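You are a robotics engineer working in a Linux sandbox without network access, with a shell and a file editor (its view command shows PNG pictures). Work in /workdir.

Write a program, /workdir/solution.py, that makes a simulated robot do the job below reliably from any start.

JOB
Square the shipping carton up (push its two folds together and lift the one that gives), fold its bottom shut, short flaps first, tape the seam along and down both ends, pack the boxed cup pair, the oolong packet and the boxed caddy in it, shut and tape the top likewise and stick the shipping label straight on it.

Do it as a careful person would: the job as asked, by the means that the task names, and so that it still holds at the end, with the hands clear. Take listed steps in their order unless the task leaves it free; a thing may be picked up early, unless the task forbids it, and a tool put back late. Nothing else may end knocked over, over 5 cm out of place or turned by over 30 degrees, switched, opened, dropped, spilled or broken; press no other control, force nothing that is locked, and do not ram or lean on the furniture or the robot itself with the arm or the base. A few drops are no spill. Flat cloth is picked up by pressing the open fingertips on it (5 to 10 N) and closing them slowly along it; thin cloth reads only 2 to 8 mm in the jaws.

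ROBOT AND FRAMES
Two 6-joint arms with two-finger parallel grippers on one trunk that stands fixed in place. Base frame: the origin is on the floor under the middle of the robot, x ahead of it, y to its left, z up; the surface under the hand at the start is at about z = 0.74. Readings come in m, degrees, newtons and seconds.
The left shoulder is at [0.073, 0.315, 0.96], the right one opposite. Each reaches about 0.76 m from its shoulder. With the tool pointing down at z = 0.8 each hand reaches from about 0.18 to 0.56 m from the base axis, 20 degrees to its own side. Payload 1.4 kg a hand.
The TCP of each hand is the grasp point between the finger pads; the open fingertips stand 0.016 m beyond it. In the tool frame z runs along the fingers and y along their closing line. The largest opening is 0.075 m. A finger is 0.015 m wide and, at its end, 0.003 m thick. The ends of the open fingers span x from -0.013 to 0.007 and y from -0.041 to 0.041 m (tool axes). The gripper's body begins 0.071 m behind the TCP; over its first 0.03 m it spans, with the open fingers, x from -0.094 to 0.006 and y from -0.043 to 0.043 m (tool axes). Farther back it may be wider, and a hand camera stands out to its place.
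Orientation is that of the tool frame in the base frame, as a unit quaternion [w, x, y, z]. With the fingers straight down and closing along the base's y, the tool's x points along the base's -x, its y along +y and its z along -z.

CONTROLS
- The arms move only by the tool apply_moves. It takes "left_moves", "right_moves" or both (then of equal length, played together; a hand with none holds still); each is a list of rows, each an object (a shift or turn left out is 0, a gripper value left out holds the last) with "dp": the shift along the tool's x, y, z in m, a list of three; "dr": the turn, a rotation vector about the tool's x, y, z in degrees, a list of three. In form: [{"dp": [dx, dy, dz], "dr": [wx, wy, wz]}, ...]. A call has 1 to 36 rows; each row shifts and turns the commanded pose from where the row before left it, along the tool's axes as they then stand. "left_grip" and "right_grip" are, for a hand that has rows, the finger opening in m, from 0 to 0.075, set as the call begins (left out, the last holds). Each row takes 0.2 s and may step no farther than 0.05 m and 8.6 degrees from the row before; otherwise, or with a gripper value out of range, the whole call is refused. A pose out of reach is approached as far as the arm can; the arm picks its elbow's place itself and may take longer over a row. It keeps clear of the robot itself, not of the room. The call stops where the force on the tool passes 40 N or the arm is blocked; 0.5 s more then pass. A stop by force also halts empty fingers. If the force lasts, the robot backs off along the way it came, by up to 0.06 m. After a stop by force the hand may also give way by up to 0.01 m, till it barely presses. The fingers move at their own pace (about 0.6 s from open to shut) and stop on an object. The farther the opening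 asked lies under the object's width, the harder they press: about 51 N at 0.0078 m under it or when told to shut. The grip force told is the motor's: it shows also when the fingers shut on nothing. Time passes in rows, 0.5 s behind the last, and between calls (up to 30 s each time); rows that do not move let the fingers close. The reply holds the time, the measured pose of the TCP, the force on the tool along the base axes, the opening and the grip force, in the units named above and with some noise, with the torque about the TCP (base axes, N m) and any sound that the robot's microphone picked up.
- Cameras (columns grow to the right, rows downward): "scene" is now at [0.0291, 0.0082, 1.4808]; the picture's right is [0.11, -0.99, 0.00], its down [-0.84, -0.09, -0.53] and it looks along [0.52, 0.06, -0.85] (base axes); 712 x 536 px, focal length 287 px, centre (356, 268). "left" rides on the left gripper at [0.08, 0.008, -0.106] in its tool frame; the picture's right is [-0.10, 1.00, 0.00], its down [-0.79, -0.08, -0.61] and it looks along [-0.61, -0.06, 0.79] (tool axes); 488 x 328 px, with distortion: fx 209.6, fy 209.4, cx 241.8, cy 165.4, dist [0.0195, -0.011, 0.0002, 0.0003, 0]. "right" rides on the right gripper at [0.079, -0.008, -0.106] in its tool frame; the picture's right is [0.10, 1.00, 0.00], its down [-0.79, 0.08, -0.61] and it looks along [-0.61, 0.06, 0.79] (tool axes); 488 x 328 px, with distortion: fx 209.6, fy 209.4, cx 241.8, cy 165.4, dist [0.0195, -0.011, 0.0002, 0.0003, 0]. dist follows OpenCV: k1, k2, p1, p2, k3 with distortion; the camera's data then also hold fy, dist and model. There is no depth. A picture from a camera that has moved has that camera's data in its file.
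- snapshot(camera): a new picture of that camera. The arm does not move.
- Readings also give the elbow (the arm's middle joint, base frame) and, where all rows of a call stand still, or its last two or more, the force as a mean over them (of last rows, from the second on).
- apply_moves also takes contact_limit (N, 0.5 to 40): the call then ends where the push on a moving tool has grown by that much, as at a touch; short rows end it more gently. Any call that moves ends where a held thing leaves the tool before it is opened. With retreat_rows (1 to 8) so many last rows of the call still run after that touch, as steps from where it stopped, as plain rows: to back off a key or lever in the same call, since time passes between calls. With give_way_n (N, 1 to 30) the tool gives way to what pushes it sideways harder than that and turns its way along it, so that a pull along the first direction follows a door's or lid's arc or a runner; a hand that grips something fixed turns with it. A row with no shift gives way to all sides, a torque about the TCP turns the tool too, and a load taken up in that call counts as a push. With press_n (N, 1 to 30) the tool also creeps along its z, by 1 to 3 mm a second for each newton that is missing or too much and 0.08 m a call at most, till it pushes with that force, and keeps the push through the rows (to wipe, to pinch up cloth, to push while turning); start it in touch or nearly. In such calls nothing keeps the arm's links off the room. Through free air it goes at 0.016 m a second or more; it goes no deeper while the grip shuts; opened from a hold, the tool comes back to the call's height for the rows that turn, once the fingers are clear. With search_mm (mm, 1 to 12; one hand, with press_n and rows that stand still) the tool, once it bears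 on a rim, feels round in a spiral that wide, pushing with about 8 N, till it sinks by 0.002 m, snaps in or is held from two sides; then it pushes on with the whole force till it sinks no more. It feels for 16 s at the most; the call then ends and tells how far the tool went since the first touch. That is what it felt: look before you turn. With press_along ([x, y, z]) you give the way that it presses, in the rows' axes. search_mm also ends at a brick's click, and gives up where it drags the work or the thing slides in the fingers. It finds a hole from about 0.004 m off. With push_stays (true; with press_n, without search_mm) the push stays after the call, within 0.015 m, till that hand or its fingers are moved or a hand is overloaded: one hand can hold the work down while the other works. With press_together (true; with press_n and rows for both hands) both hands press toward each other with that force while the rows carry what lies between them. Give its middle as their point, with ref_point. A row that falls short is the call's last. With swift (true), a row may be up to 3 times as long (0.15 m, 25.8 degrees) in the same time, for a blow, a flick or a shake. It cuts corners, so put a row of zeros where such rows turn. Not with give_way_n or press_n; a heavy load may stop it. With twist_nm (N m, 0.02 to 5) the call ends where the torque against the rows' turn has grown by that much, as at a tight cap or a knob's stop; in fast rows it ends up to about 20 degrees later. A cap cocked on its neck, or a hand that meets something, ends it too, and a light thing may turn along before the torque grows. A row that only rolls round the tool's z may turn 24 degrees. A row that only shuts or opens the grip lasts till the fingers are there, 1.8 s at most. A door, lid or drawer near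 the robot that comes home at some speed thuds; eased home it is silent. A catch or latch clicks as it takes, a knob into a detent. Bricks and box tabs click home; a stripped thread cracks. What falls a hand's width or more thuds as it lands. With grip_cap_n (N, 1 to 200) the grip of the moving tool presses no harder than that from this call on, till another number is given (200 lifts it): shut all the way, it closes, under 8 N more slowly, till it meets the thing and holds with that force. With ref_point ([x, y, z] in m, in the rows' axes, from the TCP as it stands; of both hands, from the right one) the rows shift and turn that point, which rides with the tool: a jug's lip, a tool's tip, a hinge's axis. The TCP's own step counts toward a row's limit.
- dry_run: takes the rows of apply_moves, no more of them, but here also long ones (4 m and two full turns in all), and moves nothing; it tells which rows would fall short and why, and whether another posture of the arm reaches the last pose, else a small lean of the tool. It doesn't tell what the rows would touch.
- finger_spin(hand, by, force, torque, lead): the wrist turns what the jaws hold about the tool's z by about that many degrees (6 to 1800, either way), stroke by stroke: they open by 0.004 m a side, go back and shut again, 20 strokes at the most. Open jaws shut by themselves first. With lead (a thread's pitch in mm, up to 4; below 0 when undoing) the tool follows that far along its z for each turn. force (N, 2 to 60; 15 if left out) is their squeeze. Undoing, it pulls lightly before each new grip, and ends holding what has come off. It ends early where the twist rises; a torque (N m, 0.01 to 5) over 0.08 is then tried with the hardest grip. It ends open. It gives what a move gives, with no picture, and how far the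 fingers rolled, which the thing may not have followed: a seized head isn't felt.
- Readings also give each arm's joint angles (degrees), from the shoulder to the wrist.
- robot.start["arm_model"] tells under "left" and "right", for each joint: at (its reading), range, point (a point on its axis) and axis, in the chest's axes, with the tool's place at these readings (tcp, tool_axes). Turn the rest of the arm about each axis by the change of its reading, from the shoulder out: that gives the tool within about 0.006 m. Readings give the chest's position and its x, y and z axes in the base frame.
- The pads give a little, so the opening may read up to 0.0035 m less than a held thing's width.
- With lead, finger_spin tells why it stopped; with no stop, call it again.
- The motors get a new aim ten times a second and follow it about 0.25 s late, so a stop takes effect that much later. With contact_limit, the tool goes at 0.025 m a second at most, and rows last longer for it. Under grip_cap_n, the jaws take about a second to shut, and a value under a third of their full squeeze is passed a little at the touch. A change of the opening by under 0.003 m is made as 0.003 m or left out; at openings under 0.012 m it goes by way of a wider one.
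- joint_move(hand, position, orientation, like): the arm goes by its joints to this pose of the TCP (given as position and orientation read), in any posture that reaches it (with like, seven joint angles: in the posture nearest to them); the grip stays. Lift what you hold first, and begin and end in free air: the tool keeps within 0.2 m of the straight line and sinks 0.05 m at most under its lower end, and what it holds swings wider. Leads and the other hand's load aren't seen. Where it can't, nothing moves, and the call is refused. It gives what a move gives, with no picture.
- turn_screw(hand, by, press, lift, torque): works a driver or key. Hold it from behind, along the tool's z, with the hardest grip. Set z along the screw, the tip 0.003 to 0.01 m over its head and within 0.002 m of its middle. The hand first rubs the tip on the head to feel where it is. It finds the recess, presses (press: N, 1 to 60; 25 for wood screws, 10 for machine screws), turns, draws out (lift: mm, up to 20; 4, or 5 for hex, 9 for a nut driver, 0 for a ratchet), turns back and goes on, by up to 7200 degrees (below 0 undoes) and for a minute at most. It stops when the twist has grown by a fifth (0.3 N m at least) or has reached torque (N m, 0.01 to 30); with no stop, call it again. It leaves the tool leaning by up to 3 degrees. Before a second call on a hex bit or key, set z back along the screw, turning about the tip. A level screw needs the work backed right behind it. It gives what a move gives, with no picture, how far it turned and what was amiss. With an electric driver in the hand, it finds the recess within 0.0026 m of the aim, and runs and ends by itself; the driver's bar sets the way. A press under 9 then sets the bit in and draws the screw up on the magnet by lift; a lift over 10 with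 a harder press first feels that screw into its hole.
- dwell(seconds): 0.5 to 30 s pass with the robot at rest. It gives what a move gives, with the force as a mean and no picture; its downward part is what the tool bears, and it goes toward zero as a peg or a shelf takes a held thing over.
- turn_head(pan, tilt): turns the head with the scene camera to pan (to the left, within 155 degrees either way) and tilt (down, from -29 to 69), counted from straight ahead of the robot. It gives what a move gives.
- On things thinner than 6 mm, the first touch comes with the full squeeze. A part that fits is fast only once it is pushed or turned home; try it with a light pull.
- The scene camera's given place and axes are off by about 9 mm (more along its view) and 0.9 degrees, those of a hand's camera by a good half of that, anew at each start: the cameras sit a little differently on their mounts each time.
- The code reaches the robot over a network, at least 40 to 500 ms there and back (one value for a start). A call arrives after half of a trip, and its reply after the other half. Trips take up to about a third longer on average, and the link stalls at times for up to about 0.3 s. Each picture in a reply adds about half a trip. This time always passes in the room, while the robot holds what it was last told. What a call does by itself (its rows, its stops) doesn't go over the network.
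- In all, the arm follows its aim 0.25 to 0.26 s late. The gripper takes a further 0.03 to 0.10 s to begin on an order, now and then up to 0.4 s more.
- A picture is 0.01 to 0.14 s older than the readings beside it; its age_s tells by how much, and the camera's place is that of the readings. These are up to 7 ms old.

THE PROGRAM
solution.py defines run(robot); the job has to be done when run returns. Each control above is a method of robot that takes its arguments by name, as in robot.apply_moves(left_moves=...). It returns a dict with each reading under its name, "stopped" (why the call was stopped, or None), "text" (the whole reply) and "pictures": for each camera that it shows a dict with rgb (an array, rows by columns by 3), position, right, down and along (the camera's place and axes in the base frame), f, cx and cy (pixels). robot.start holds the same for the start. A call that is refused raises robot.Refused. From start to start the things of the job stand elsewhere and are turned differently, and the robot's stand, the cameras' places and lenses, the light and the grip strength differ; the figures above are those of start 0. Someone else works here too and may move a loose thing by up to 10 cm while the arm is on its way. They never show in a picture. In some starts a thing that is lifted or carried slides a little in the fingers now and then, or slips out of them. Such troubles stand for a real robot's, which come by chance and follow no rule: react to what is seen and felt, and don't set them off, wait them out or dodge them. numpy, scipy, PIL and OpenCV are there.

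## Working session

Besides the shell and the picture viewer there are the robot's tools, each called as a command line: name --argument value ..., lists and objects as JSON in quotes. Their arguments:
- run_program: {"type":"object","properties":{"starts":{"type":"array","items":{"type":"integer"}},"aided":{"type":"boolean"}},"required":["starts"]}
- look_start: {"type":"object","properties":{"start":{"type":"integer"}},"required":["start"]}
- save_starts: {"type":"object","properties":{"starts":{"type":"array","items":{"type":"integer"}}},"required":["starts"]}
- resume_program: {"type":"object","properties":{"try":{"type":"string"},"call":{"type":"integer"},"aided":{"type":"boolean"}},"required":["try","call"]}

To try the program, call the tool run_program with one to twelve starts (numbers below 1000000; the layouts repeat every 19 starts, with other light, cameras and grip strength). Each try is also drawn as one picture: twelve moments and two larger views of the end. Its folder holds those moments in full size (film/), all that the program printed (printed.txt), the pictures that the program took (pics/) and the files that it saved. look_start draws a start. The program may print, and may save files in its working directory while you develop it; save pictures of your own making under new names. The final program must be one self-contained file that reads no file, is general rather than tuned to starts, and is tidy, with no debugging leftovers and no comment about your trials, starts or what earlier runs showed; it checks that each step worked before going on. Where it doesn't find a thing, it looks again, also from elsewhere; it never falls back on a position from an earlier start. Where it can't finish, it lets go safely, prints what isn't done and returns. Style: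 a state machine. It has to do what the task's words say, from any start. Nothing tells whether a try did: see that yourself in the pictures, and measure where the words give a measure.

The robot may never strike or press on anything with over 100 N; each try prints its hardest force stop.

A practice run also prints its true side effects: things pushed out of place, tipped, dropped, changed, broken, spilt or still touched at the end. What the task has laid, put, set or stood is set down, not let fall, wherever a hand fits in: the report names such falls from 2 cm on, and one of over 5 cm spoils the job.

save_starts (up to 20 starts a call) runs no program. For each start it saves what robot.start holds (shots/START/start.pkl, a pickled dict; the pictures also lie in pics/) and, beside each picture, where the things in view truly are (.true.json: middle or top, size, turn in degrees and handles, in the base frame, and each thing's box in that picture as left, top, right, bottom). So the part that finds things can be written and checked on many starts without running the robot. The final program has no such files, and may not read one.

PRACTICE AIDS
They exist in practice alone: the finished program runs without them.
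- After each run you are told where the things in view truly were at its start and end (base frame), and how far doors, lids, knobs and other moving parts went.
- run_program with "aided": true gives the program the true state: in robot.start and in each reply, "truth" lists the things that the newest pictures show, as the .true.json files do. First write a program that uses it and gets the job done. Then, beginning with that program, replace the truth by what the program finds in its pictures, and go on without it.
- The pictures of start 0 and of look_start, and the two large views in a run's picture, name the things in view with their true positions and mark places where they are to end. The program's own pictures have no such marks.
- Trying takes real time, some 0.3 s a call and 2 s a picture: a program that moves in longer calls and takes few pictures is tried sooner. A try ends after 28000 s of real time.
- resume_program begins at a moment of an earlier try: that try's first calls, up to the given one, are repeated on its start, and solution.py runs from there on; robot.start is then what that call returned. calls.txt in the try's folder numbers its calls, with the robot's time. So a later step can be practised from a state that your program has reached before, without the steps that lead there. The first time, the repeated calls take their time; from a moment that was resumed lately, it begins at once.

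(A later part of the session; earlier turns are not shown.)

```bash
cd /workdir && sed -n '331,$p' src/p9*
```

```text
        yield with_gun(), self.bench.room('carton', 'tape gun', *GOODS)
        carton = self.carton_room(site)
        for lift in (0, .055):
            yield carton.gap(np.vstack(arm.ball_groups(arm.ik(raised(on(gun.pose, TAPING_GRIP), lift))[0], .05))) / .02

    def tape_bottom(self):
        self.tape_seam()
        return 'pack'

    def tape_top(self):
        self.tape_seam()
        return 'label'

    def tape_seam(self):
        """Tape up the right end, along the seam and down the left end, while the left hand holds the flaps shut."""
        arms, drift = self.arms, np.zeros(3)
        self.gun_rest = None
        self.prepare(self.taping, (55, 60, 50, 65, 45))
        self.take('right', 'tape gun', TAPING_GRIP)

        def gun_at(*place):
            return on(on(self.deck(), shifted(roller(*place), -drift)), self.held['right'][1])

        def run(way):
            """Wherever the roller does not press, its aim is moved against the way that it has drifted."""
            for y, z, lean, along, down, step in way:
                free = vec(1, not along, not down)
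                drift[:] *= free
                if not arms.move('right', gun_at(y, z, lean), step=step, rows=3, push=deck[1] @ (0, along, -down)):
                    raise Setback('the tape gun was stopped')
                off = on(inverse(deck), self.in_hand('right').pose)[0] - (0, y, z)
                drift[:] = np.clip(drift + .6 * free * off, -.012, .012)

        self.travel({'right': gun_at(-.15, 0, 3)})
        self.approach('carton', lambda: {'left': on(self.deck(), bridging(.075))}, {'left': .07})
        for z, width, force in ((.032, .07, 3), (.018, .05, 9), (.006, .035, 15)):
            arms.move('left', on(self.deck(), bridging(z)), step=.007, grip=width, push=-force * UPWARD)
        self.bend_flaps(90, 90, 90, 90)
        self.see('carton', self.views('right'))
        self.check_hold('right', 'left')
        if apart(self.held['right'][1], self.taken['right'], .012, 6) > 1 + self.setbacks[self.state] / 2:
            raise Mishap('the tape gun has slid in the fingers')
        arms['right'].point, deck = inverse(self.held['right'][1])[0], self.deck()
        arms.move('right', gun_at(-.132, TAIL, 0))
        arms.settle('right')
        run(TAPE_ON)
        arms.move('left', shifted(arms['left'].aim, deck[1] @ (0, .02, .025)), push=np.zeros(3))
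        arms.move('left', (arms['left'].aim[0] + deck[1] @ (.05, 0, 0), on(deck, holding_down(0))[1]), on(deck, holding_down(.03)),
                  step=.025, grip=0)
        arms.settle('left')
        arms.move('left', on(deck, holding_down(.006)), step=.008)
        for force in (7, 13):
            arms.move('left', rows=2, push=-force * UPWARD)
        run(TAPE_OFF)
        for lean in (45, 37, 30, 24):
            arms.heard.clear()
            arms.move('right', gun_at(*TAPE_OFF[-1][:2], lean), turn=3, push=deck[1] @ (0, -3, 0))
            if 'snap' in arms.heard:
                break
        arms.move('right', gun_at(.15, -.04, lean), step=.01, push=np.zeros(3))
        arms.move('left', on(deck, holding_down(.05)), push=np.zeros(3))
        self.park('left')
        arms.move('right', gun_at(.16, .05, 20))
        self.put('right', self.held['right'][0].pose)
        self.check_tape()

    def check_tape(self):
        """Look for tape along the seam and on both ends, if need be from a second side."""
        views = []
        for elevation, azimuth in ((35, 100), (22, 70)):
            views += self.watch(self.deck()[0], elevation, azimuth)
            if not self.see('carton', views):
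                raise Setback('the flaps are not shut')
            deck = self.deck()
            marks = {'the seam': tape_marks(views, raised(deck, LID), np.arange(-.09, .1, .01))}
            for h, s in SIDE.items():
                marks[f'the {h} end'] = tape_marks(views, on(deck, (vec(0, s * END, 0), Rx(-90 * s))), s * np.arange(.004, .03, .003))
            bare = [name for name, rows in marks.items() if rows.sum() < .8 * len(rows)]
            if not bare and min(map(len, marks.values())) > 3:
                break
        if bare:
            raise Setback('tape is missing on ' + ' and '.join(bare))
        self.carton.taped += 1

    # ---- packing

    def slot(self, name, site):
        """The pose of the hand that sets a good down in the carton."""
        y, z, azimuth, tilt, aside = PACKING[name]
        return on(site, (vec(0, y + aside, TABLE + 2 * Carton.BOARD + z + GOODS[name][1][2] + .005), pointing(azimuth, tilt)))

    def over_slot(self, name, pose):
        """That pose lifted till the good is above the flaps, and tilted if the arm needs it."""
        lifted = raised(pose, 2 * Carton.WALL + Carton.FLAP + .01 - PACKING[name][1])
        return self.arms['left'].nearest(lambda tilt, _: on(lifted, (np.zeros(3), Ry(tilt))), (2, 0), need=4)

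    def packing(self, site):
        carton = self.carton.at(carton_pose(site, 3))
        yield from ({'left': raised(self.slot(name, site), .12)} for name in GOODS)
        for name in GOODS:
            yield carton
            yield {'left': raised(self.slot(name, site), .005)}
        yield from ({'left': self.over_slot(name, self.slot(name, site))} for name in GOODS)
        name = list(GOODS)[len(self.packed)]
        yield max(.3, self.plan.packing_grip(name, self.bench.room('carton', *GOODS) + carton.boxes())[1])

    def pack(self):
        yaws = (-10, 0, -20, -30)
        while self.turns < 3:
            self.roll(*((lambda site: self.gripping(site, 2), (0, 10, -10)) if self.turns < 2 else (self.packing, yaws)))
        for name in list(GOODS)[len(self.packed):]:
            if name in self.lost and self.fallen_in(name):
                continue
            for _ in range(3):
                self.prepare(self.packing, yaws)
                grip, ease = self.plan.packing_grip(name)
                if ease >= .3:
                    break
                self.move_aside(name, self.plan.judge(self.packing(self.site), self.bench.room('carton', *GOODS))[1])
            else:
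                raise Setback(f'there is no room to take the {name}')
            self.pack_good(name, grip)
        return 'fold_top'

    def pack_good(self, name, grip):
        arms = self.arms
        self.take('left', name, grip)

        def place():
            return on(self.slot(name, self.site), inverse(grip))

        def tool(lift):
            return raised(on(place(), self.held['left'][1]), lift)

        top = self.over_slot(name, tool(0))
        self.travel({'left': top})
        self.check_hold('left')
        self.see('carton', self.views('left'))
        arms.move('left', tool(.035))
        arms.settle('left')
        pose = tool(.005)
        arms.move('left', pose, step=.005)
        self.let_go('left', place())
        arms.move('left', grip=min(.075, arms['left'].width + .012), rows=3)
        arms.move('left', raised(pose, .1), top)
        if not self.inside(name, self.eyes.look('left')):
            self.lost.add(name)
            raise Mishap(f'the {name} is not in its place')

    def fallen_in(self, name):
        """Look for a lost good inside the carton.  True if it lies well enough there."""
        self.park()
        self.see('carton', self.views())
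        self.travel({'left': self.over_slot(name, self.slot(name, self.site))}, {'left': .075})
        view, slot = self.eyes.look('left'), self.slot(name, self.site)
        floor = TABLE + 2 * Carton.BOARD
        for level in [floor] + [np.vstack(below.solids())[:, 2].max() for below in self.packed.values()]:
            good = find_good(name, view, [self.carton.near_side(view)], level)
            if good is None or (abs(on(inverse(self.site), good.pose)[0][:2]) > (Carton.V, Carton.U)).any():
                continue
            if all(Room(other.boxes()).gap(placed(good.pose, good.dots() * (.8, .8, .6, 0))) > 0 for other in self.packed.values()):
                self.bench.things[name] = good
                self.lost.discard(name)
                misplaced = min(apart(on(good.pose, grip), slot, .014, 12) for grip in packing_grips(name, good))
                if misplaced < 1 or name == list(GOODS)[-1] and level == floor:
                    self.packed[name], self.bench.things[name] = good, None
                break
        return name in self.packed

    def inside(self, name, view):
        """Whether a view shows a good in its place in the carton; it then counts as packed."""
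        good = self.bench.things[name]
        coloured, visible = overlap(good, view, [self.carton.near_side(view)])
        if coloured > .45 and visible > .1:
            self.packed[name], self.bench.things[name] = good, None
        return name in self.packed

    # ---- the label

    def labelling(self, site):
        deck = self.deck(site)
        yield {'right': on(deck, laying(35, z=.03))}
        yield {'right': on(deck, laying(4, -.06, .03)), 'left': on(deck, rubbing(.03, .04))}
        yield {'left': on(deck, rubbing(-.04, 0))}
        yield Room(Gun(self.gun_home).boxes()).gap(placed(site, FOOTPRINT + (0, 0, .78, 0))) / .03

    def label(self):
        self.prepare(self.labelling, (5, -3, 13, 21))
        self.peel_label()
        self.stick_label(self.aim_label())
        label = Thing('label', 'white', on(self.deck(), frame(LABEL_X, 0, 90, LID)), [LABEL])
        views = self.watch(self.deck()[0], 50)
        self.see('carton', views)
        label = fit(label, views, label.on_table(15, 8))
        if label.match < .5 or abs(wrap(label.yaw - self.carton.yaw, 90)) > 5:
            print('not done: the label is not seen to lie straight on the carton')
        return 'tidy'

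    def peel_label(self):
        """Pinch the label's free end and draw it off the feeder."""
        arms, label = self.arms, label_on(self.bench.things['label feeder'])

        def pinch(x, z):
            return on(label.pose, tips((x - .052, 0, z), pinching(0, 25)))

        self.travel({'right': pinch(-.025, .008)}, {'right': .024})
        arms.settle('right')
        arms.move('right', pinch(.014, 0), step=.005)
        arms.settle('right')
        arms.move('right', grip=0, rows=5, grip_cap_n=15)
        for x, z, step in ((.004, .015, .004), (-.02, .04, .006), (-.08, .07, .01)):
            arms.move('right', pinch(x, z), step=step)
        if overlap(label.at(shifted(label.pose, .02 * label.pose[1][:, 0])), self.eyes.look())[0] > .45:
            raise Setback('the label has stayed on the feeder')

    def aim_label(self):
        """Hold the label over the carton.  Gives the deck frame, shifted and turned against the way it sits in the fingers."""
        arms, label = self.arms, Thing('label', 'white', HANGING, [LABEL])
        arms['right'].load = placed(HANGING, label.dots()) + (0, 0, 0, .015)
        try:
            self.travel({'right': on(self.deck(), laying(35, z=.03))})
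        finally:
            arms['right'].load = None
        arms.settle('right')
        views, label = self.views('right'), label.at(on(arms['right'].aim, HANGING))
        self.see('carton', views)
        if overlap(label, views[0])[0] < .3:
            raise Setback('the label is not in the fingers')
        found = fit(label, views[:1], vec(5, 6, 2, 3, 3, 5), reach=.015)
        off, skew = on(inverse(label.pose), found.pose) if found.match > .6 else BASE
        return on(self.deck(), on(frame(LABEL_X + off[1], 0, -rotvec(skew)[2]), frame(-LABEL_X, 0, 0)))

    def stick_label(self, aimed):
        """Lay the label down from its free end, hold it with the left hand while the right lets go, and press it on."""
        arms, deck = self.arms, self.deck()
        arms.move('right', on(aimed, laying(35, z=.03)))
        arms.settle('right')
        arms.move('right', *[on(aimed, laying(angle)) for angle in (35, 28, 20, 12, 4)], step=.005)
        self.travel({'left': on(deck, rubbing(.03, .035))}, {'left': .03})
        arms.settle('left')
        arms.move('left', on(deck, rubbing(.03, .002)), step=.008)
        arms.move('left', on(deck, rubbing(.03, 0)), rows=3, push=-6 * UPWARD)
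        arms.move('right', on(aimed, laying(4, z=.005)), rows=3, grip=.014)
        arms.move('right', on(aimed, laying(4, -.02, .004)), step=.004)
        arms.move('right', on(aimed, laying(4, -.06, .03)))
        for y in (.01, -.015, -.04):
            arms.move('left', raised(arms['left'].aim, .012), on(deck, rubbing(y, .012)), push=np.zeros(3))
            arms.move('left', on(deck, rubbing(y, 0)), rows=4, hold=2, push=-6 * UPWARD)
        arms.move('left', on(deck, rubbing(0, .06)), push=np.zeros(3))

    def tidy(self):
        self.look_round()
        if apart(self.bench.things['tape gun'].pose, self.gun_home, .015, 8) > 1:
            self.move_gun(self.gun_home)
        self.park()
        return 'done'


def run(robot):
    Job(robot).run()
```

```bash
cd /workdir && cat src/p4* src/p5* mock3.py m.sh dev.sh build.sh an.sh lg.sh
```

```text
# ---------------------------------------------------------------- things and how they are found

# hue, its tolerance, and the saturations at which a pixel begins to count and counts fully
TINTS = {'card': (55, 30, .06, .24), 'tape': (58, 14, .4, .52), 'gun': (42, 26, .36, .54), 'red': (24, 18, .3, .5),
         'blue': (-110, 35, .12, .32), 'green': (160, 55, .06, .22), 'yellow': (78, 12, .2, .48)}
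BLEED = .001                                   # a colour ends so far inside a thing's outline


def ramp(x, low, high):
    return np.clip((x - low) / (high - low), 0, 1)


def tinted(view, tint):
    """How much each pixel of a view has a colour, from 0 to 1."""
    if tint not in view.tints:
        r, g, b = colour = (view.rgb / view.white).transpose(2, 0, 1)
        value, warmth = colour.max(0), (r + g) / 2 - b
        saturation = np.hypot(r - g, warmth) / (value + .05)
        if tint in TINTS:
            hue, tolerance, low, high = TINTS[tint]
            off = abs(wrap(np.degrees(np.arctan2(warmth, r - g)) - hue))
            image = ramp(off, tolerance + 4, tolerance - 4) * ramp(saturation, low, high)
        else:
            image = (ramp(value, .72, .45) * ramp(saturation, .4, .3) if tint == 'dark' else
                     ramp(value, .5, .85) * ramp(saturation, .2, .1))
        view.tints[tint] = image.astype(np.float32)
    return view.tints[tint]


OCTANTS = np.array(list(itertools.product((False, True), repeat=3)))


def cuboid(low, high):
    return np.where(OCTANTS, high, low)


def drum(x, y, radius, low, high):
    return vec(*[(x + radius * cos(a), y + radius * sin(a), z) for a in range(0, 360, 20) for z in (low, high)])


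class Thing:
    """Convex solids of one colour, with a pose and perhaps some angles that give their shape."""

    def __init__(self, name, tint, pose, parts=(), shape=()):
        self.name, self.tint, self.pose, self.fixed_parts, self.shape = name, tint, pose, parts, vec(*shape)

    def parts(self):
        return self.fixed_parts

    def solids(self):
        return [self.pose[0] + part @ self.pose[1].T for part in self.parts()]

    def boxes(self):
        return [box(self.pose, part.min(0), part.max(0)) for part in self.parts()]

    def dots(self):
        """Points spread over it, as balls of no size in its own frame."""
        grids = [middle + vec(*itertools.product(*[np.linspace(-h, h, 1 + math.ceil(h / .02)) if h > .003 else (0,)
                                                   for h in half])) @ axes.T for middle, axes, half in self.at(BASE).boxes()]
        return np.pad(np.vstack(grids), ((0, 0), (0, 1)))

    def at(self, pose, shape=None):
        other = copy.copy(self)
        other.pose, other.shape = pose, self.shape if shape is None else vec(*shape)
        return other

    def varied(self, x):
        return self.at(nudged(self.pose, x), self.shape + x[6:])

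    @property
    def yaw(self):
        return wrap(heading(self.pose[1][:, 1]) - 90)

    def play(self):
        """How far each angle of its shape may be off."""
        return ()

    def variants(self):
        """The shapes that it may have if a step has gone wrong."""
        return [self]

    def on_table(self, shift, turn):
        """The spread (mm and degrees) of a thing that can only slide and turn on the table."""
        up = np.round(abs(self.pose[1][2]))
        return np.r_[shift * (1 - up), turn * up, self.play()]


def outline(view, solids, blocked):
    """Points on the visible outline: weights of the solids' corners, and outward directions in the picture."""
    points = np.vstack(solids)
    pixels, near = view.pixels(points).astype(np.float32), view.depth(points) < .03
    mixes, normals, first, unit_rows = [], [], 0, np.eye(len(points))
    for solid in solids:
        hull = first + cv2.convexHull(pixels[first:first + len(solid)], returnPoints=False)[:, 0]
        first += len(solid)
        for i, j in zip(hull, np.roll(hull, -1)):
            along = pixels[j] - pixels[i]
            length = np.linalg.norm(along)
            if length > 2 and not near[i] and not near[j]:
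                n = int(min(30, 1 + length / 4))
                t = (np.arange(n)[:, None] + .5) / n
                mixes.append((1 - t) * unit_rows[i] + t * unit_rows[j])
                normals += [(along[1] / length, -along[0] / length)] * n
    if not mixes:
        return np.zeros((0, len(points))), np.zeros((0, 2))
    mixes, normals = np.vstack(mixes), np.array(normals)
    at = view.pixels(mixes @ points)
    keep = ((at > 4) & (at < vec(*blocked.shape[::-1]) - 5)).all(1)
    keep &= view.sample((view.cover(solids) | blocked).astype(np.float32), at + 3 * normals) < .1
    keep &= view.sample(blocked.astype(np.float32), at - 3 * normals) < .1
    return mixes[keep], normals[keep]


def edges(view, tint, at, normals, reach, blocked):
    """How far along each normal the colour ends (pixels), and whether it does."""
    n = int(np.clip(reach.max(), 2, 40))
    offsets = np.arange(-n - 4, n + 5)
    lines = at[:, None] + offsets[:, None] * normals[:, None]
    level, gone = view.sample(tinted(view, tint), lines), view.sample(blocked.astype(np.float32), lines)
    fall = ndimage.correlate1d(level, vec(.2, .4, .4, 0, -.4, -.4, -.2))
    fall[ndimage.maximum_filter1d(gone, 7) > .1] = 0
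    worth = (fall * (1 - .4 * (offsets / np.maximum(reach, 2)[:, None]) ** 2))[:, 4:-4]
    rows, k = np.arange(len(at)), worth.argmax(1) + 4
    a, b, c = fall[rows, k - 1], fall[rows, k], fall[rows, k + 1]
    return offsets[k] + np.clip((a - c) / np.minimum(2 * (a - 2 * b + c), -1e-6), -.7, .7), worth.max(1) > .3


def fit(thing, views, spread, others=(), reach=.02):
    """Move a thing, within a spread, so that its outline meets the edges of its colour in the views.

    The result tells in .seen how many points of its outline are in view, and in .match what share of them fit.
    """
    free = np.flatnonzero(spread)
    basis, x = np.diag(spread)[free], np.zeros(len(free))
    hidden = [view.hidden | view.cover([s for other in others for s in other.solids()]) for view in views]
    for limit in np.geomspace(reach, .004, 7):
        now = thing.varied(x @ basis)
        solids = now.solids()
        points = np.vstack(solids)
        slopes = np.array([np.vstack(thing.varied((x + d) @ basis).solids()) - points for d in .01 * np.eye(len(x))])
        J, r, seen, met = [np.zeros((0, len(x)))], [np.zeros(0)], 0, 0
        for view, blocked in zip(views, hidden):
            mixes, normals = outline(view, solids, blocked)
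            if len(mixes) < 6:
                continue
            places = mixes @ points
            at, scale = view.pixels(places), view.focal[0] / view.depth(places)
            off, found = edges(view, thing.tint, at - BLEED * scale[:, None] * normals, normals, limit * scale, blocked)
            noise = (.5 + .001 * scale) * math.sqrt(1 + len(at) / 25)
            J.append((((view.pixels(places + mixes @ slopes) - at) * normals).sum(2).T / .01 / noise[:, None])[found])
            r.append(np.c_[off / noise, np.maximum(1, .4 * limit * scale) / noise][found].ravel())
            seen, met = seen + len(at), met + (found & (abs(off) < 1 + .002 * scale)).sum()
        J, (r, bound), step = np.vstack(J), np.concatenate(r).reshape(-1, 2).T, np.zeros(len(x))
        for _ in range(4):
            weighted = J.T / (1 + ((r - J @ step) / bound) ** 2)
            step = np.linalg.solve(weighted @ J + np.eye(len(x)), weighted @ r - x)
        x += step
    now = thing.varied(x @ basis)
    now.seen, now.match = seen, met / max(seen, 1)
    return now


def fit_held(thing, views, others):
    """Fit a thing, given in the frame of the tool that holds it, which may have slid in the fingers."""
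    best = None
    for x, z in ((0, 0), (0, 18), (-16, 0), (16, 0), (0, 32)):
        found = fit(thing.varied(vec(x, 0, z, 0, 0, 0)), views, vec(5, 2, 5, 2, 5, 2), others, .012)
        if found.match > .9 and found.seen >= 20:
            return found
        best = best or found
    return best


def overlap(thing, view, others=()):
    """What share of a thing's visible pixels have its colour, and what share of it is visible."""
    whole = view.cover(thing.solids())
    visible = whole & ~view.hidden & ~view.cover([s for other in others for s in other.solids()])
    return tinted(view, thing.tint)[visible].sum() / max(visible.sum(), 1), visible.sum() / max(whole.sum(), 1)


CELL, MAP_CORNER, MAP_SIZE = .005, vec(-.2, -1), (240, 400)
GRID = np.dstack(np.indices(MAP_SIZE)) * CELL + MAP_CORNER


def top_view(view, image, height=TABLE):
    """A picture as a map of the level plane at some height."""
    return view.sample(image.astype(np.float32), view.pixels(np.dstack([GRID, np.full(MAP_SIZE, height)])))


def patches(view, tint, height, least, others=()):
    """Patches of a colour within reach, as rectangles at a height: (middle, length, width, heading of the length)."""
    mask = (tinted(view, tint) > .5) & ~view.hidden & ~view.cover([s for other in others for s in other.solids()])
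    labels, _ = ndimage.label(ndimage.binary_opening(ndimage.binary_fill_holes(ndimage.binary_closing(mask)), np.ones((3, 3))))
    for k, window in enumerate(ndimage.find_objects(labels), 1):
        pixels = np.argwhere(labels[window] == k)[:, ::-1] + (window[1].start, window[0].start)
        points = view.at_height(pixels, height)
        if len(pixels) * (view.depth(points).mean() / view.focal[0]) ** 2 > least:
            middle, (a, b), angle = cv2.minAreaRect(points[:, :2].astype(np.float32))
            if math.hypot(*middle) < 1:
                yield vec(*middle, height), max(a, b), min(a, b), angle if a > b else angle + 90


class Carton(Thing):
    """Four walls around the z axis, whose bottom flaps are at +z.

    Its shape: the angle between the walls, then how far each flap is bent in, at the bottom and at the top,
    in the order left, right (short ones), +x, -x (long ones).
    """
    U, V, WALL, FLAP, BOARD = .1, .07, .048, .072, .0035

    def __init__(self, pose):
        super().__init__('carton', 'card', pose, shape=[2] + [0] * 8)
        self.taped = 0                         # how many of its two seams are taped

    def play(self):
        return vec(1 if self.taped else 6, *[6 * (self.taped <= end) for end in (0, 1) for _ in range(4)]) * (not self.flat)

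    def varied(self, x):
        """As it is squared up, the middle of a lying carton rises."""
        other = super().varied(x)
        other.pose = raised(other.pose, round(abs(self.pose[1][2, 0])) * self.V * (sin(other.shape[0]) - sin(self.shape[0])))
        return other

    def variants(self):
        if abs(self.pose[1][2, 2]) < .5:
            angles = () if self.taped else (2, 22, 36, 50, 68, 88)
            return [self.varied(np.r_[np.zeros(6), angle - self.shape[0], np.zeros(8)]) for angle in angles] or [self]
        end = int(self.pose[1][2, 2] < 0)
        folds = ((0, 0, 0, 0), (45, 45, 0, 0), (45, 45, 0, 45), (45, 45, 45, 0), (88, 88, 52, 52), (90, 90, 90, 90))
        return [self.folded(end, *bends) for bends in folds] if self.taped <= end else [self]

    def folded(self, end, *bends):
        """The carton with the flaps of its bottom (0) or top (1) bent so."""
        return self.at(self.pose, np.r_[self.shape[:1 + 4 * end], bends, self.shape[5 + 4 * end:]])

    def panels(self):
        """The frames of the walls and then the flaps (x outward, y along the hinge, z from it), and their half widths."""
        side = vec(sin(self.shape[0]), -cos(self.shape[0]), 0)
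        walls = []
        for middle, along, half in (((0, self.U, 0), -side, self.V), ((0, -self.U, 0), side, self.V),
                                    (self.V * side, (0, 1, 0), self.U), (-self.V * side, (0, -1, 0), self.U)):
            R = Rz(heading(along) - 90)
            walls.append(((middle + R[:, 0] * self.BOARD / 2, R), half))
        return walls + [(on(F, (vec(0, 0, end * (self.WALL - self.BOARD * (half == self.V))), Rx(90 - 90 * end) @ Ry(-bend))),
                         half - .0015) for end, bends in zip((1, -1), self.shape[1:].reshape(2, 4))
                        for (F, half), bend in zip(walls, bends)]

    def extents(self):
        t = self.BOARD / 2
        return [(F, (-t, -half, -self.WALL * (k < 4)), (t, half, self.WALL if k < 4 else self.FLAP))
                for k, (F, half) in enumerate(self.panels())]

    def parts(self):
        plates = [F[0] + cuboid(low, high) @ F[1].T for F, low, high in self.extents()]
        return [np.vstack(plates[:4])] + plates[4:]

    def boxes(self):
        return [box(on(self.pose, F), low, high) for F, low, high in self.extents()]

    def near_side(self, view):
        """The walls and flaps that stand between a camera and the inside."""
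        eye = on(inverse(self.pose), view.pose)[0]
        return Thing(self.name, self.tint, self.pose, [F[0] + cuboid(low, high) @ F[1].T for F, low, high in self.extents()
                                                       if (eye - F[0]) @ F[1][:, 0] > 0])

    @property
    def flat(self):
        return self.shape[0] < 25

    @property
    def limp(self):
        """Whether it is an open tube, which shears under the lightest push."""
        return not self.flat and self.shape[1:3].max() < 45


def find_carton(view, others):
    guesses = [Carton((middle, Rz(wrap(angle + 90, 180)) @ Ry(-90)))
               for middle, _, _, angle in patches(view, 'card', TABLE + .006, .04, others)]
    return best_of(guesses, view, others)


def best_of(guesses, view, others, need=.55):
    """The guess that fits a view best, or None."""
    found = [fit(guess, [view], guess.on_table(20, 15), others) for guess in guesses]
    scores = [thing.match * (thing.seen > 12) * min(1, overlap(thing, view, others)[0] / .6) for thing in found]
    return found[np.argmax(scores)] if max(scores, default=0) > need else None


GOODS = {'boxed cup pair': ('blue', (.104, .054, .038)), 'oolong packet': ('green', (.088, .05, .034)),
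         'boxed caddy': ('yellow', (.054, .054, .04))}


def find_good(name, view, others, floor=TABLE):
    tint, size = GOODS[name]
    size = vec(*size)
    guesses = [Thing(name, tint, frame(*middle[:2], angle + turn, floor + size[2] / 2), [cuboid(-size / 2, size / 2)])
               for middle, length, _, angle in patches(view, tint, floor + size[2] / 2, .3 * size[0] * size[1], others)
               if length < 2 * size[0] + .02 for turn in (0, -30, 30)]
    return best_of(guesses, view, others)


class Gun(Thing):
    """The tape gun.  Its frame is at the roller, with x away from the handle and z along the roller."""
    HEIGHT = .029
    ROLL, HANDLE = drum(-.104, .0595, .053, -.0255, .0255), cuboid((-.294, .023, -.0155), (-.165, .043, .0155))

    def __init__(self, pose):
        super().__init__('tape gun', 'gun', pose, [self.ROLL, self.HANDLE])

    def boxes(self):
        roll = [box(on(self.pose, frame(-.104, .0595, a)), (-.046, -.027, -.026), (.046, .027, .026)) for a in (0, 60, 120)]
< truncated lines 313-387 >
...f cells(points):
    return tuple(np.clip(np.round((points[..., :2] - MAP_CORNER) / CELL).astype(int), 0, np.subtract(MAP_SIZE, 1)).T)


def boards(points):
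    """Boxes round the upright boards (the leaflets) among points."""
    points = points[(points[:, 2] > CLUTTER_TOP + .015) & (points[:, 2] < 1.1)]
    _, groups = connected_components(np.linalg.norm(points[:, None, :2] - points[:, :2], axis=2) < .07)
    for group in (points[groups == k] for k in np.flatnonzero(np.bincount(groups) >= 10)):
        for limit in (.03, .012, .006):
            middle = group.mean(0)
            normal = np.linalg.svd(group - middle, full_matrices=False)[2][2]
            group = group[abs((group - middle) @ normal) <= max(limit, np.median(abs((group - middle) @ normal)))]
        normal *= np.sign(normal[:2] @ middle[:2])
        R = Rz(heading(normal)) @ Ry(-math.degrees(math.asin(normal[2])))
        if R[2, 2] > .8:
            along, up = (group - middle) @ R[:, 1], (vec(TABLE, 1.04) - middle[2]) / R[2, 2]
            yield box((middle, R), (-.003, along.min() - .025, up[0]), (.05, along.max() + .025, up[1]))


class Bench:
    """The table, what stands fast on it, and the things of the job."""

    def __init__(self, eyes, views, points):
        self.things, scene = {}, views[0]
        for name in ('tape gun', *GOODS, 'carton', 'label feeder'):
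            found = (self.search(name, view) for view in views)
            self.things[name] = next(filter(None, found), None)
            if self.things[name] is None:
                raise Setback(f'the {name} is nowhere to be seen')
        F = self.levelling(views)
        eyes.reframe(F, views)
        for name, thing in self.things.items():
            self.things[name] = fit(thing, views, thing.on_table(20, 15), self.others(name), .015)
        wall = box(frame(*self.things['label feeder'].pose[0][:2], self.find_table(scene)), (.1, -2, 0), (.3, 2, 2))
        self.fixed = [wall, *boards(F[0] + points @ F[1].T)]
        self.find_clutter(scene)

    def others(self, *names):
        """The things that may hide the named ones."""
        return [thing for name, thing in self.things.items()
                if thing and name not in names and not (name == 'carton' and thing.flat)]

    def search(self, name, view):
        others = self.others(name)
        if name in GOODS:
            return find_good(name, view, others)
        return {'carton': find_carton, 'tape gun': find_gun, 'label feeder': find_feeder}[name](view, others)

    def levelling(self, views):
        """The change of frame that puts the things' feet on a level table."""
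        rows, errors = [], []
        for name, thing in self.things.items():
            found = fit(thing, views, np.r_[20, 20, 20, thing.on_table(0, 15)[3:]], self.others(name))
            x, y, z = np.vstack(found.solids()).mean(0)
            weight = found.match * (.3 if name == 'label feeder' else 1)
            rows.append(weight * vec(1, y, .45 - x))
            errors.append(weight * (thing.pose[0][2] - found.pose[0][2]))
        rows = np.array(rows)
        lift, *turn = np.linalg.solve(rows.T @ rows + np.diag((.002, .002, .002)), rows.T @ errors)
        R, pivot = rotmat(np.degrees((*turn, 0))), vec(.45, 0, TABLE)
        return pivot + (0, 0, lift) - R @ pivot, R

    def find_table(self, scene):
        """Map how far inside the white table's edge each cell lies, up to the feeder.  Gives the table's heading."""
        place, R = self.things['label feeder'].pose
        white = (top_view(scene, tinted(scene, 'white') * ~scene.hidden) > .5) & ((GRID - place[:2]) @ R[:2, 0] < 0)
        white = ndimage.binary_opening(white, iterations=2)
        covered = top_view(scene, scene.cover([s for thing in self.things.values() for s in thing.solids()])) > .5
        labels, _ = ndimage.label(white | ndimage.binary_dilation(covered, iterations=6))
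        hull = cv2.convexHull(np.argwhere(white & (labels == labels[cells(self.things['carton'].pose[0])]))[:, ::-1].astype(np.int32))
        table = cv2.fillConvexPoly(np.zeros(MAP_SIZE, np.uint8), hull, 1)
        self.inside = (ndimage.distance_transform_edt(table) - ndimage.distance_transform_edt(1 - table)) * CELL
        slopes = np.dstack(np.gradient(ndimage.gaussian_filter(self.inside, 8))) / CELL
        return heading(slopes[(abs(self.inside) < .05) & (slopes @ R[:2, 0] > .98)].sum(0) + R[:2, 0])

    def find_clutter(self, scene):
        """How far each cell of the map lies from things that are no part of the job, on the table or beside it."""
        grey = (scene.rgb / scene.white).mean(2).astype(np.float32)
        rough = cv2.morphologyEx(cv2.GaussianBlur(grey, (0, 0), .8), cv2.MORPH_GRADIENT, np.ones((3, 3))) > .13
        bare = (tinted(scene, 'white') > .6) | (grey > .5) & (tinted(scene, 'card') > .5)
        known = scene.cover([corners(b) for b in self.room().boxes[1:] + [PLATE]])
        strange, unseen = (top_view(scene, image & ~ndimage.binary_dilation(known, iterations=6)) > .5
                           for image in (rough | ~bare, scene.hidden))
        slope = np.abs(np.gradient(self.inside))
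        beside = slope[1] > .5 * slope[0]
        clutter = (strange | unseen) & ((self.inside > .015) | beside & (self.inside < -.025)) | unseen & beside
        clutter = ndimage.binary_opening(ndimage.binary_closing(clutter, iterations=2), iterations=1)
        labels, _ = ndimage.label(clutter)
        clutter &= np.bincount(labels.ravel())[labels] * CELL ** 2 > .0008
        self.free = ndimage.distance_transform_edt(~clutter) * CELL

    def clutter_distance(self, points):
        return np.hypot(self.free[cells(points)], np.maximum(points[:, 2] - CLUTTER_TOP, 0))

    def room(self, *without):
        """All obstacles but the table, without some things."""
        things = [thing for name, thing in self.things.items() if thing and name not in without]
        return Room(self.fixed + [b for thing in things for b in thing.boxes()], self.clutter_distance)
exec(open('/workdir/load.py').read())
__name__='__main__'
import json, traceback, io, zlib, time
G_=globals()
class Up(pickle.Unpickler):
    def persistent_load(s,n): return G_.get(n)
MAPS=dict(l.split() for l in open('/workdir/maps.txt'))
def rundir(r): return sorted(glob.glob('/workdir/runs/'+r))[0]
def load_ck(r):
    r,_,n=MAPS.get(r,r).partition('@'); f=rundir(r)+'/ck_%04d.z'%int(n) if n else sorted(glob.glob(rundir(r)+'/ck_*'))[0]
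    return Up(io.BytesIO(zlib.decompress(open(f,'rb').read()))).load()[0]
class Mock:
    class Refused(Exception): pass
    def __init__(s,J):
        s.job=J; s.r={'text':'','stopped':None,'time':0}; s.calls=s.pics=0
        for h in HANDS: s.r[h+'_joint angles']=list(np.insert(J.arms[h].read,2,0)); s.r[h+'_width']=J.arms[h].width
    def joint_move(s,**k): return dict(s.r)
    def apply_moves(s,**k):
        s.calls+=1; n=set(); J=s.job
        for h in HANDS:
            rows=k.get(h+'_moves')
            if h+'_grip' in k: assert rows and 0<=k[h+'_grip']<=.075; s.r[h+'_width']=k[h+'_grip'] if k[h+'_grip'] or 'grip_cap_n' not in k else .05 if h=='left' else .022
            if not rows: continue
            n.add(len(rows)); assert 0<len(rows)<=36; a=J.arms[h]
            for r in rows: assert np.linalg.norm(r['dp'])<=.05 and np.linalg.norm(r['dr'])<=8.6
            q=a.ik(a.aim)[0]; s.r[h+'_joint angles']=list(np.insert(q-a.error(q),2,0))
        assert len(n)==1; s.r['time']+=.2*n.pop()+.8
        return dict(s.r)
    def dwell(s,seconds): s.r['time']+=seconds; s.calls+=1; return dict(s.r)
V=int(os.environ.get('V',0))
def explain(J,needs,room=None,width=.03):
    room=room or J.bench.room('carton',*GOODS); out=[]; work=None
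    for k,nd in enumerate(needs):
        if isinstance(nd,Thing): work=Room(nd.boxes()); continue
        if isinstance(nd,tuple): nn=list(nd[0]); out.append((J.plan.judge(nn,nd[1])[0],'%d(%s)'%(k,explain(J,nn,nd[1])))); continue
        if isinstance(nd,dict):
            Bs={}
            for h,p in nd.items():
                q,m=J.arms[h].ik(p); B=Bs[h]=np.vstack(J.arms[h].ball_groups(q,width)); G=[room.gap(b[None]) for b in B]; i=np.argmin(G); GB=[BODY.gap(b[None]) for b in B[5:]]
                out+=[(m/6,'%d%s joint%d'%(k,h[0],np.argmin(np.minimum(q-J.arms[h].limits[:,0],J.arms[h].limits[:,1]-q))+1)),(G[i]/.02,'%d%s ball%d@%s'%(k,h[0],i,np.round(B[i,:3]*100).astype(int))),(min(GB)/.012,'%d%s body%d'%(k,h[0],5+np.argmin(GB)))]
                if work: out.append((work.gap(B[:11])/.01,'%d%s work'%(k,h[0])))
            if len(Bs)==2: out.append((min(ball_gap(Bs['left'][:11],Bs['right']),ball_gap(Bs['left'],Bs['right'][:11]))/.015,'%d arms'%k))
            work=None
        elif isinstance(nd,np.ndarray): out+=[(room.gap(nd)/.015,'%d balls'%k),(BODY.gap(nd)/.015,'%d ballsbody'%k)]
        else: out.append((nd,'%d num'%k))
    return ', '.join('%s %.1f'%(b,a) for a,b in sorted(out)[:3])
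class MJ(Job):
    def views(s,*h): s.arms.robot.pics+=1+len(h); return []
    def see(s,*a): return True
    def check_hold(s,*a): s.views(*a)
    def give_up(s): pass
    def back_off(s,t):
        if str(t)=='moved': s.setbacks.clear(); return
        s.log.append('FAIL '+str(sys.exc_info()[1])+' '+'/'.join(f.name for f in traceback.extract_tb(sys.exc_info()[2])[1:]))
    def check_tape(s): s.watch(s.deck()[0],35,100); s.carton.taped+=1
    def inside(s,name,view): s.packed[name],s.bench.things[name]=s.bench.things[name],None; return True
    def prepare(s,needs,*a,**k):
        super().prepare(needs,*a,**k); e=s.plan.judge(needs(s.site),s.bench.room('carton',*GOODS))[0]
        s.log.append('%s(%d,%d,%d)%.1f'%(needs.__name__[:2],*np.round(s.site[0][:2]*100),round(s.carton.yaw),e))
        if e<V/10: s.log.append('{'+explain(s,needs(s.site))+'}')
        if 0: s.frames.append((s.log[-1],copy.copy(s.bench),dict(s.bench.things)))
    def drag(s,name,k): s.log.append('[drag %s]'%name[-3:]); r=super().drag(name,k); s.log.append('' if r else 'NODRAG'); return r
    def fallen_in(s,name): return False
    def fold_top(s): return 'done' if s.victim is not None else super().fold_top()
    def approach(s,name,*a):
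        if name==s.victim:
            s.victim=''; g=s.bench.things[name]; room=s.bench.room(name)
            for _ in range(200):
                d=Rz(s.rng.uniform(0,360))@(s.rng.uniform(.05,.1),0,0); F=shifted(g.pose,d); B=placed(F,g.dots())
                if room.gap(B)>.006 and s.plan.footing(B)>0 and BODY.gap(B)>0: s.bench.things[name]=g.at(F); s.log.append('<<%s to %d,%d>>'%(name[-3:],*np.round(F[0][:2]*100))); break
            s.travel(a[0]()) if 0 else 0; raise Mishap('moved')
        super().approach(name,*a)
    def slide(s,site): s.log.append('>'); super().slide(site)
    def carry(s,hand,name,grip,place): s.log.append('[%s%s]'%(name[-3:],'' if name in GOODS else ' %d,%d,%d'%(*np.round(place[0][:2]*100),round(heading(place[1][:,0]))))); super().carry(hand,name,grip,place)
_look=Eyes.look; Eyes.look=lambda s,*a:None
def overlap(*a): return 0,0
def fit(t,*a): t.match=1; return t
_play=Arms.play
def play(s,paths,*a,**k):
    J=s.robot.job
    name=[f.name for f in traceback.extract_stack() if f.name not in('go','move','play','stay','settle','<module>','run','travel','park','<lambda>')][-1]
    if J.victim is not None: return _play(s,paths,*a,**k)
    room=J.bench.room('carton'); cr=Room(J.carton.boxes())
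    for i in range(0,len(next(iter(paths.values()))),2):
        Q={h:s[h].ik(paths[h][i] if h in paths else s[h].aim) for h in HANDS}; B={h:s[h].balls(Q[h][0]) for h in HANDS}
        for h in paths:
            for what,g in(('room',room.gap(B[h] if name not in('take','put','pack_good','drag') else B[h][:18])),('body',BODY.gap(B[h][5:])),('arm',ball_gap(B[h],B[OTHER[h]])),('joint',Q[h][1]/1000),('carton',1 if name=='roll' else cr.gap(B[h] if name in('take','put') else B[h][:11]))):
                key=(J.state[:6],name[:8],h[0],what)
                if g<-.001: J.hits[key]=min(J.hits.get(key,0),round(g*1000))
    return _play(s,paths,*a,**k)
Arms.play=play
def job(r):
    r,_,seed=r.partition('+')
    J=MJ.__new__(MJ); J.__dict__=load_ck(r); J.arms.robot=J.eyes.robot=Mock(J); J.log=[]; J.hits={}; J.frames=[]; J.TRIES=.1; J.setbacks.clear()
    J.taken={}; J.lost=set(); J.victim=None; J.jammed=bool(os.environ.get("JAM")); J.__dict__.pop("turns",0)
    if seed: J.rng=np.random.default_rng([int(seed),int(r)]); J.victim=list(GOODS)[int(seed)%3]
    for h in HANDS: J.arms[h].adrift=False
    if '@' not in r: fresh(J,r)
    return J
def remap(J,r):
    d=rundir(MAPS.get(r,r)); f=sorted(glob.glob(d+'/pics/*scene.png'))[1]; pic=json.load(open(f[:-3]+'json')); pic['rgb']=cv2.imread(f)[:,:,::-1].copy()
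    class R:
        def snapshot(s,camera): return {'pictures':{'scene':pic}}
    old=J.eyes.robot; J.eyes.robot=R(); v=_look(J.eyes); J.eyes.robot=old; a=J.bench.find_table(v); J.bench.find_clutter(v); J.bench.fixed[0]=box(frame(*J.bench.things['label feeder'].pose[0][:2],a),(.1,-2,0),(.3,2,2)); J.log.append('wall %.1f'%a)
def fresh(J,r): remap(J,r); J.gun_rest=None
def main():
    import contextlib
    for r in sys.argv[1:]:
        t=time.time(); J=job(r); m=J.arms.robot
        try:
            with contextlib.redirect_stdout(io.StringIO()): J.run()
        except Exception: traceback.print_exc()
        print(r,' '.join(J.log),'| %d calls %ds'%(m.calls,time.time()-t),' '.join('%s:%d'%('/'.join(k),v) for k,v in J.hits.items()))
#MAIN
main()
#!/bin/bash
cd /workdir; echo "$@" | tr ' ' '\n' | xargs -P2 -I{} sh -c 'OMP_NUM_THREADS=1 python3 mock3.py {} > tmp/m{}.txt 2>&1'; for k in "$@"; do cat tmp/m$k.txt | cut -c1-1000; done
#!/bin/bash
# dev.sh "settings" [run call]
cd /workdir; ./build.sh src/x_dev.py; echo "$1" >> solution.py
if [ -n "$2" ]; then d=$(ls -d runs/$2* | head -1); f=$(printf "$d/ck_%04d.z" $3); echo "FIRST=$3; SAVED='$(base64 -w0 $f)'" >> solution.py; echo $d $3; fi
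python3 -m py_compile solution.py
#!/bin/bash
# build.sh [extra files]
cd /workdir; cat src/p[0-9]*.py "$@" > solution.py; python3 -m py_compile solution.py
#!/bin/bash
# an.sh run : anomalies only
for d in $( [ -d runs/$1 ] && echo runs/$1 || ls -d runs/$1*); do echo "== $d"
grep -E ">>|SETBACK|MISS|found|Error" $d/log.txt | grep -vE "heard: (rip|snap|, )*$" | awk -v a=${2:-0} -v b=${3:-99999} '$1+0>=a && $1+0<=b' | sed 's/  */ /g; s/; the commanded pose is now the measured one//; s/ t[0-9]* / /; s/:[0-9]*\//\//; s/ (the readings are from after the stop)//' | cut -c1-170 | awk '{k=$0; sub(/^[0-9]+/,"",k); gsub(/[0-9-]+/,"",k); if (k!=p) print; p=k}' | head -${N:-14}
done
#!/bin/bash
# lg.sh run [from call] [to call] [v]
for d in $( [ -d runs/$1 ] && echo runs/$1 || ls -d runs/$1*); do echo "== $d"
awk -v a=${2:-0} -v b=${3:-99999} '($1+0>=a && $1+0<=b) || $1 !~ /^[0-9]+$/' $d/log.txt | if [ -z "$4" ]; then grep -v '^[0-9]* t[0-9]*      [a-z_]*:[0-9]'; else cat; fi | sed 's/  */ /g; s/^\([0-9]*\) t[0-9]*/\1/' | cut -c1-220
done
```

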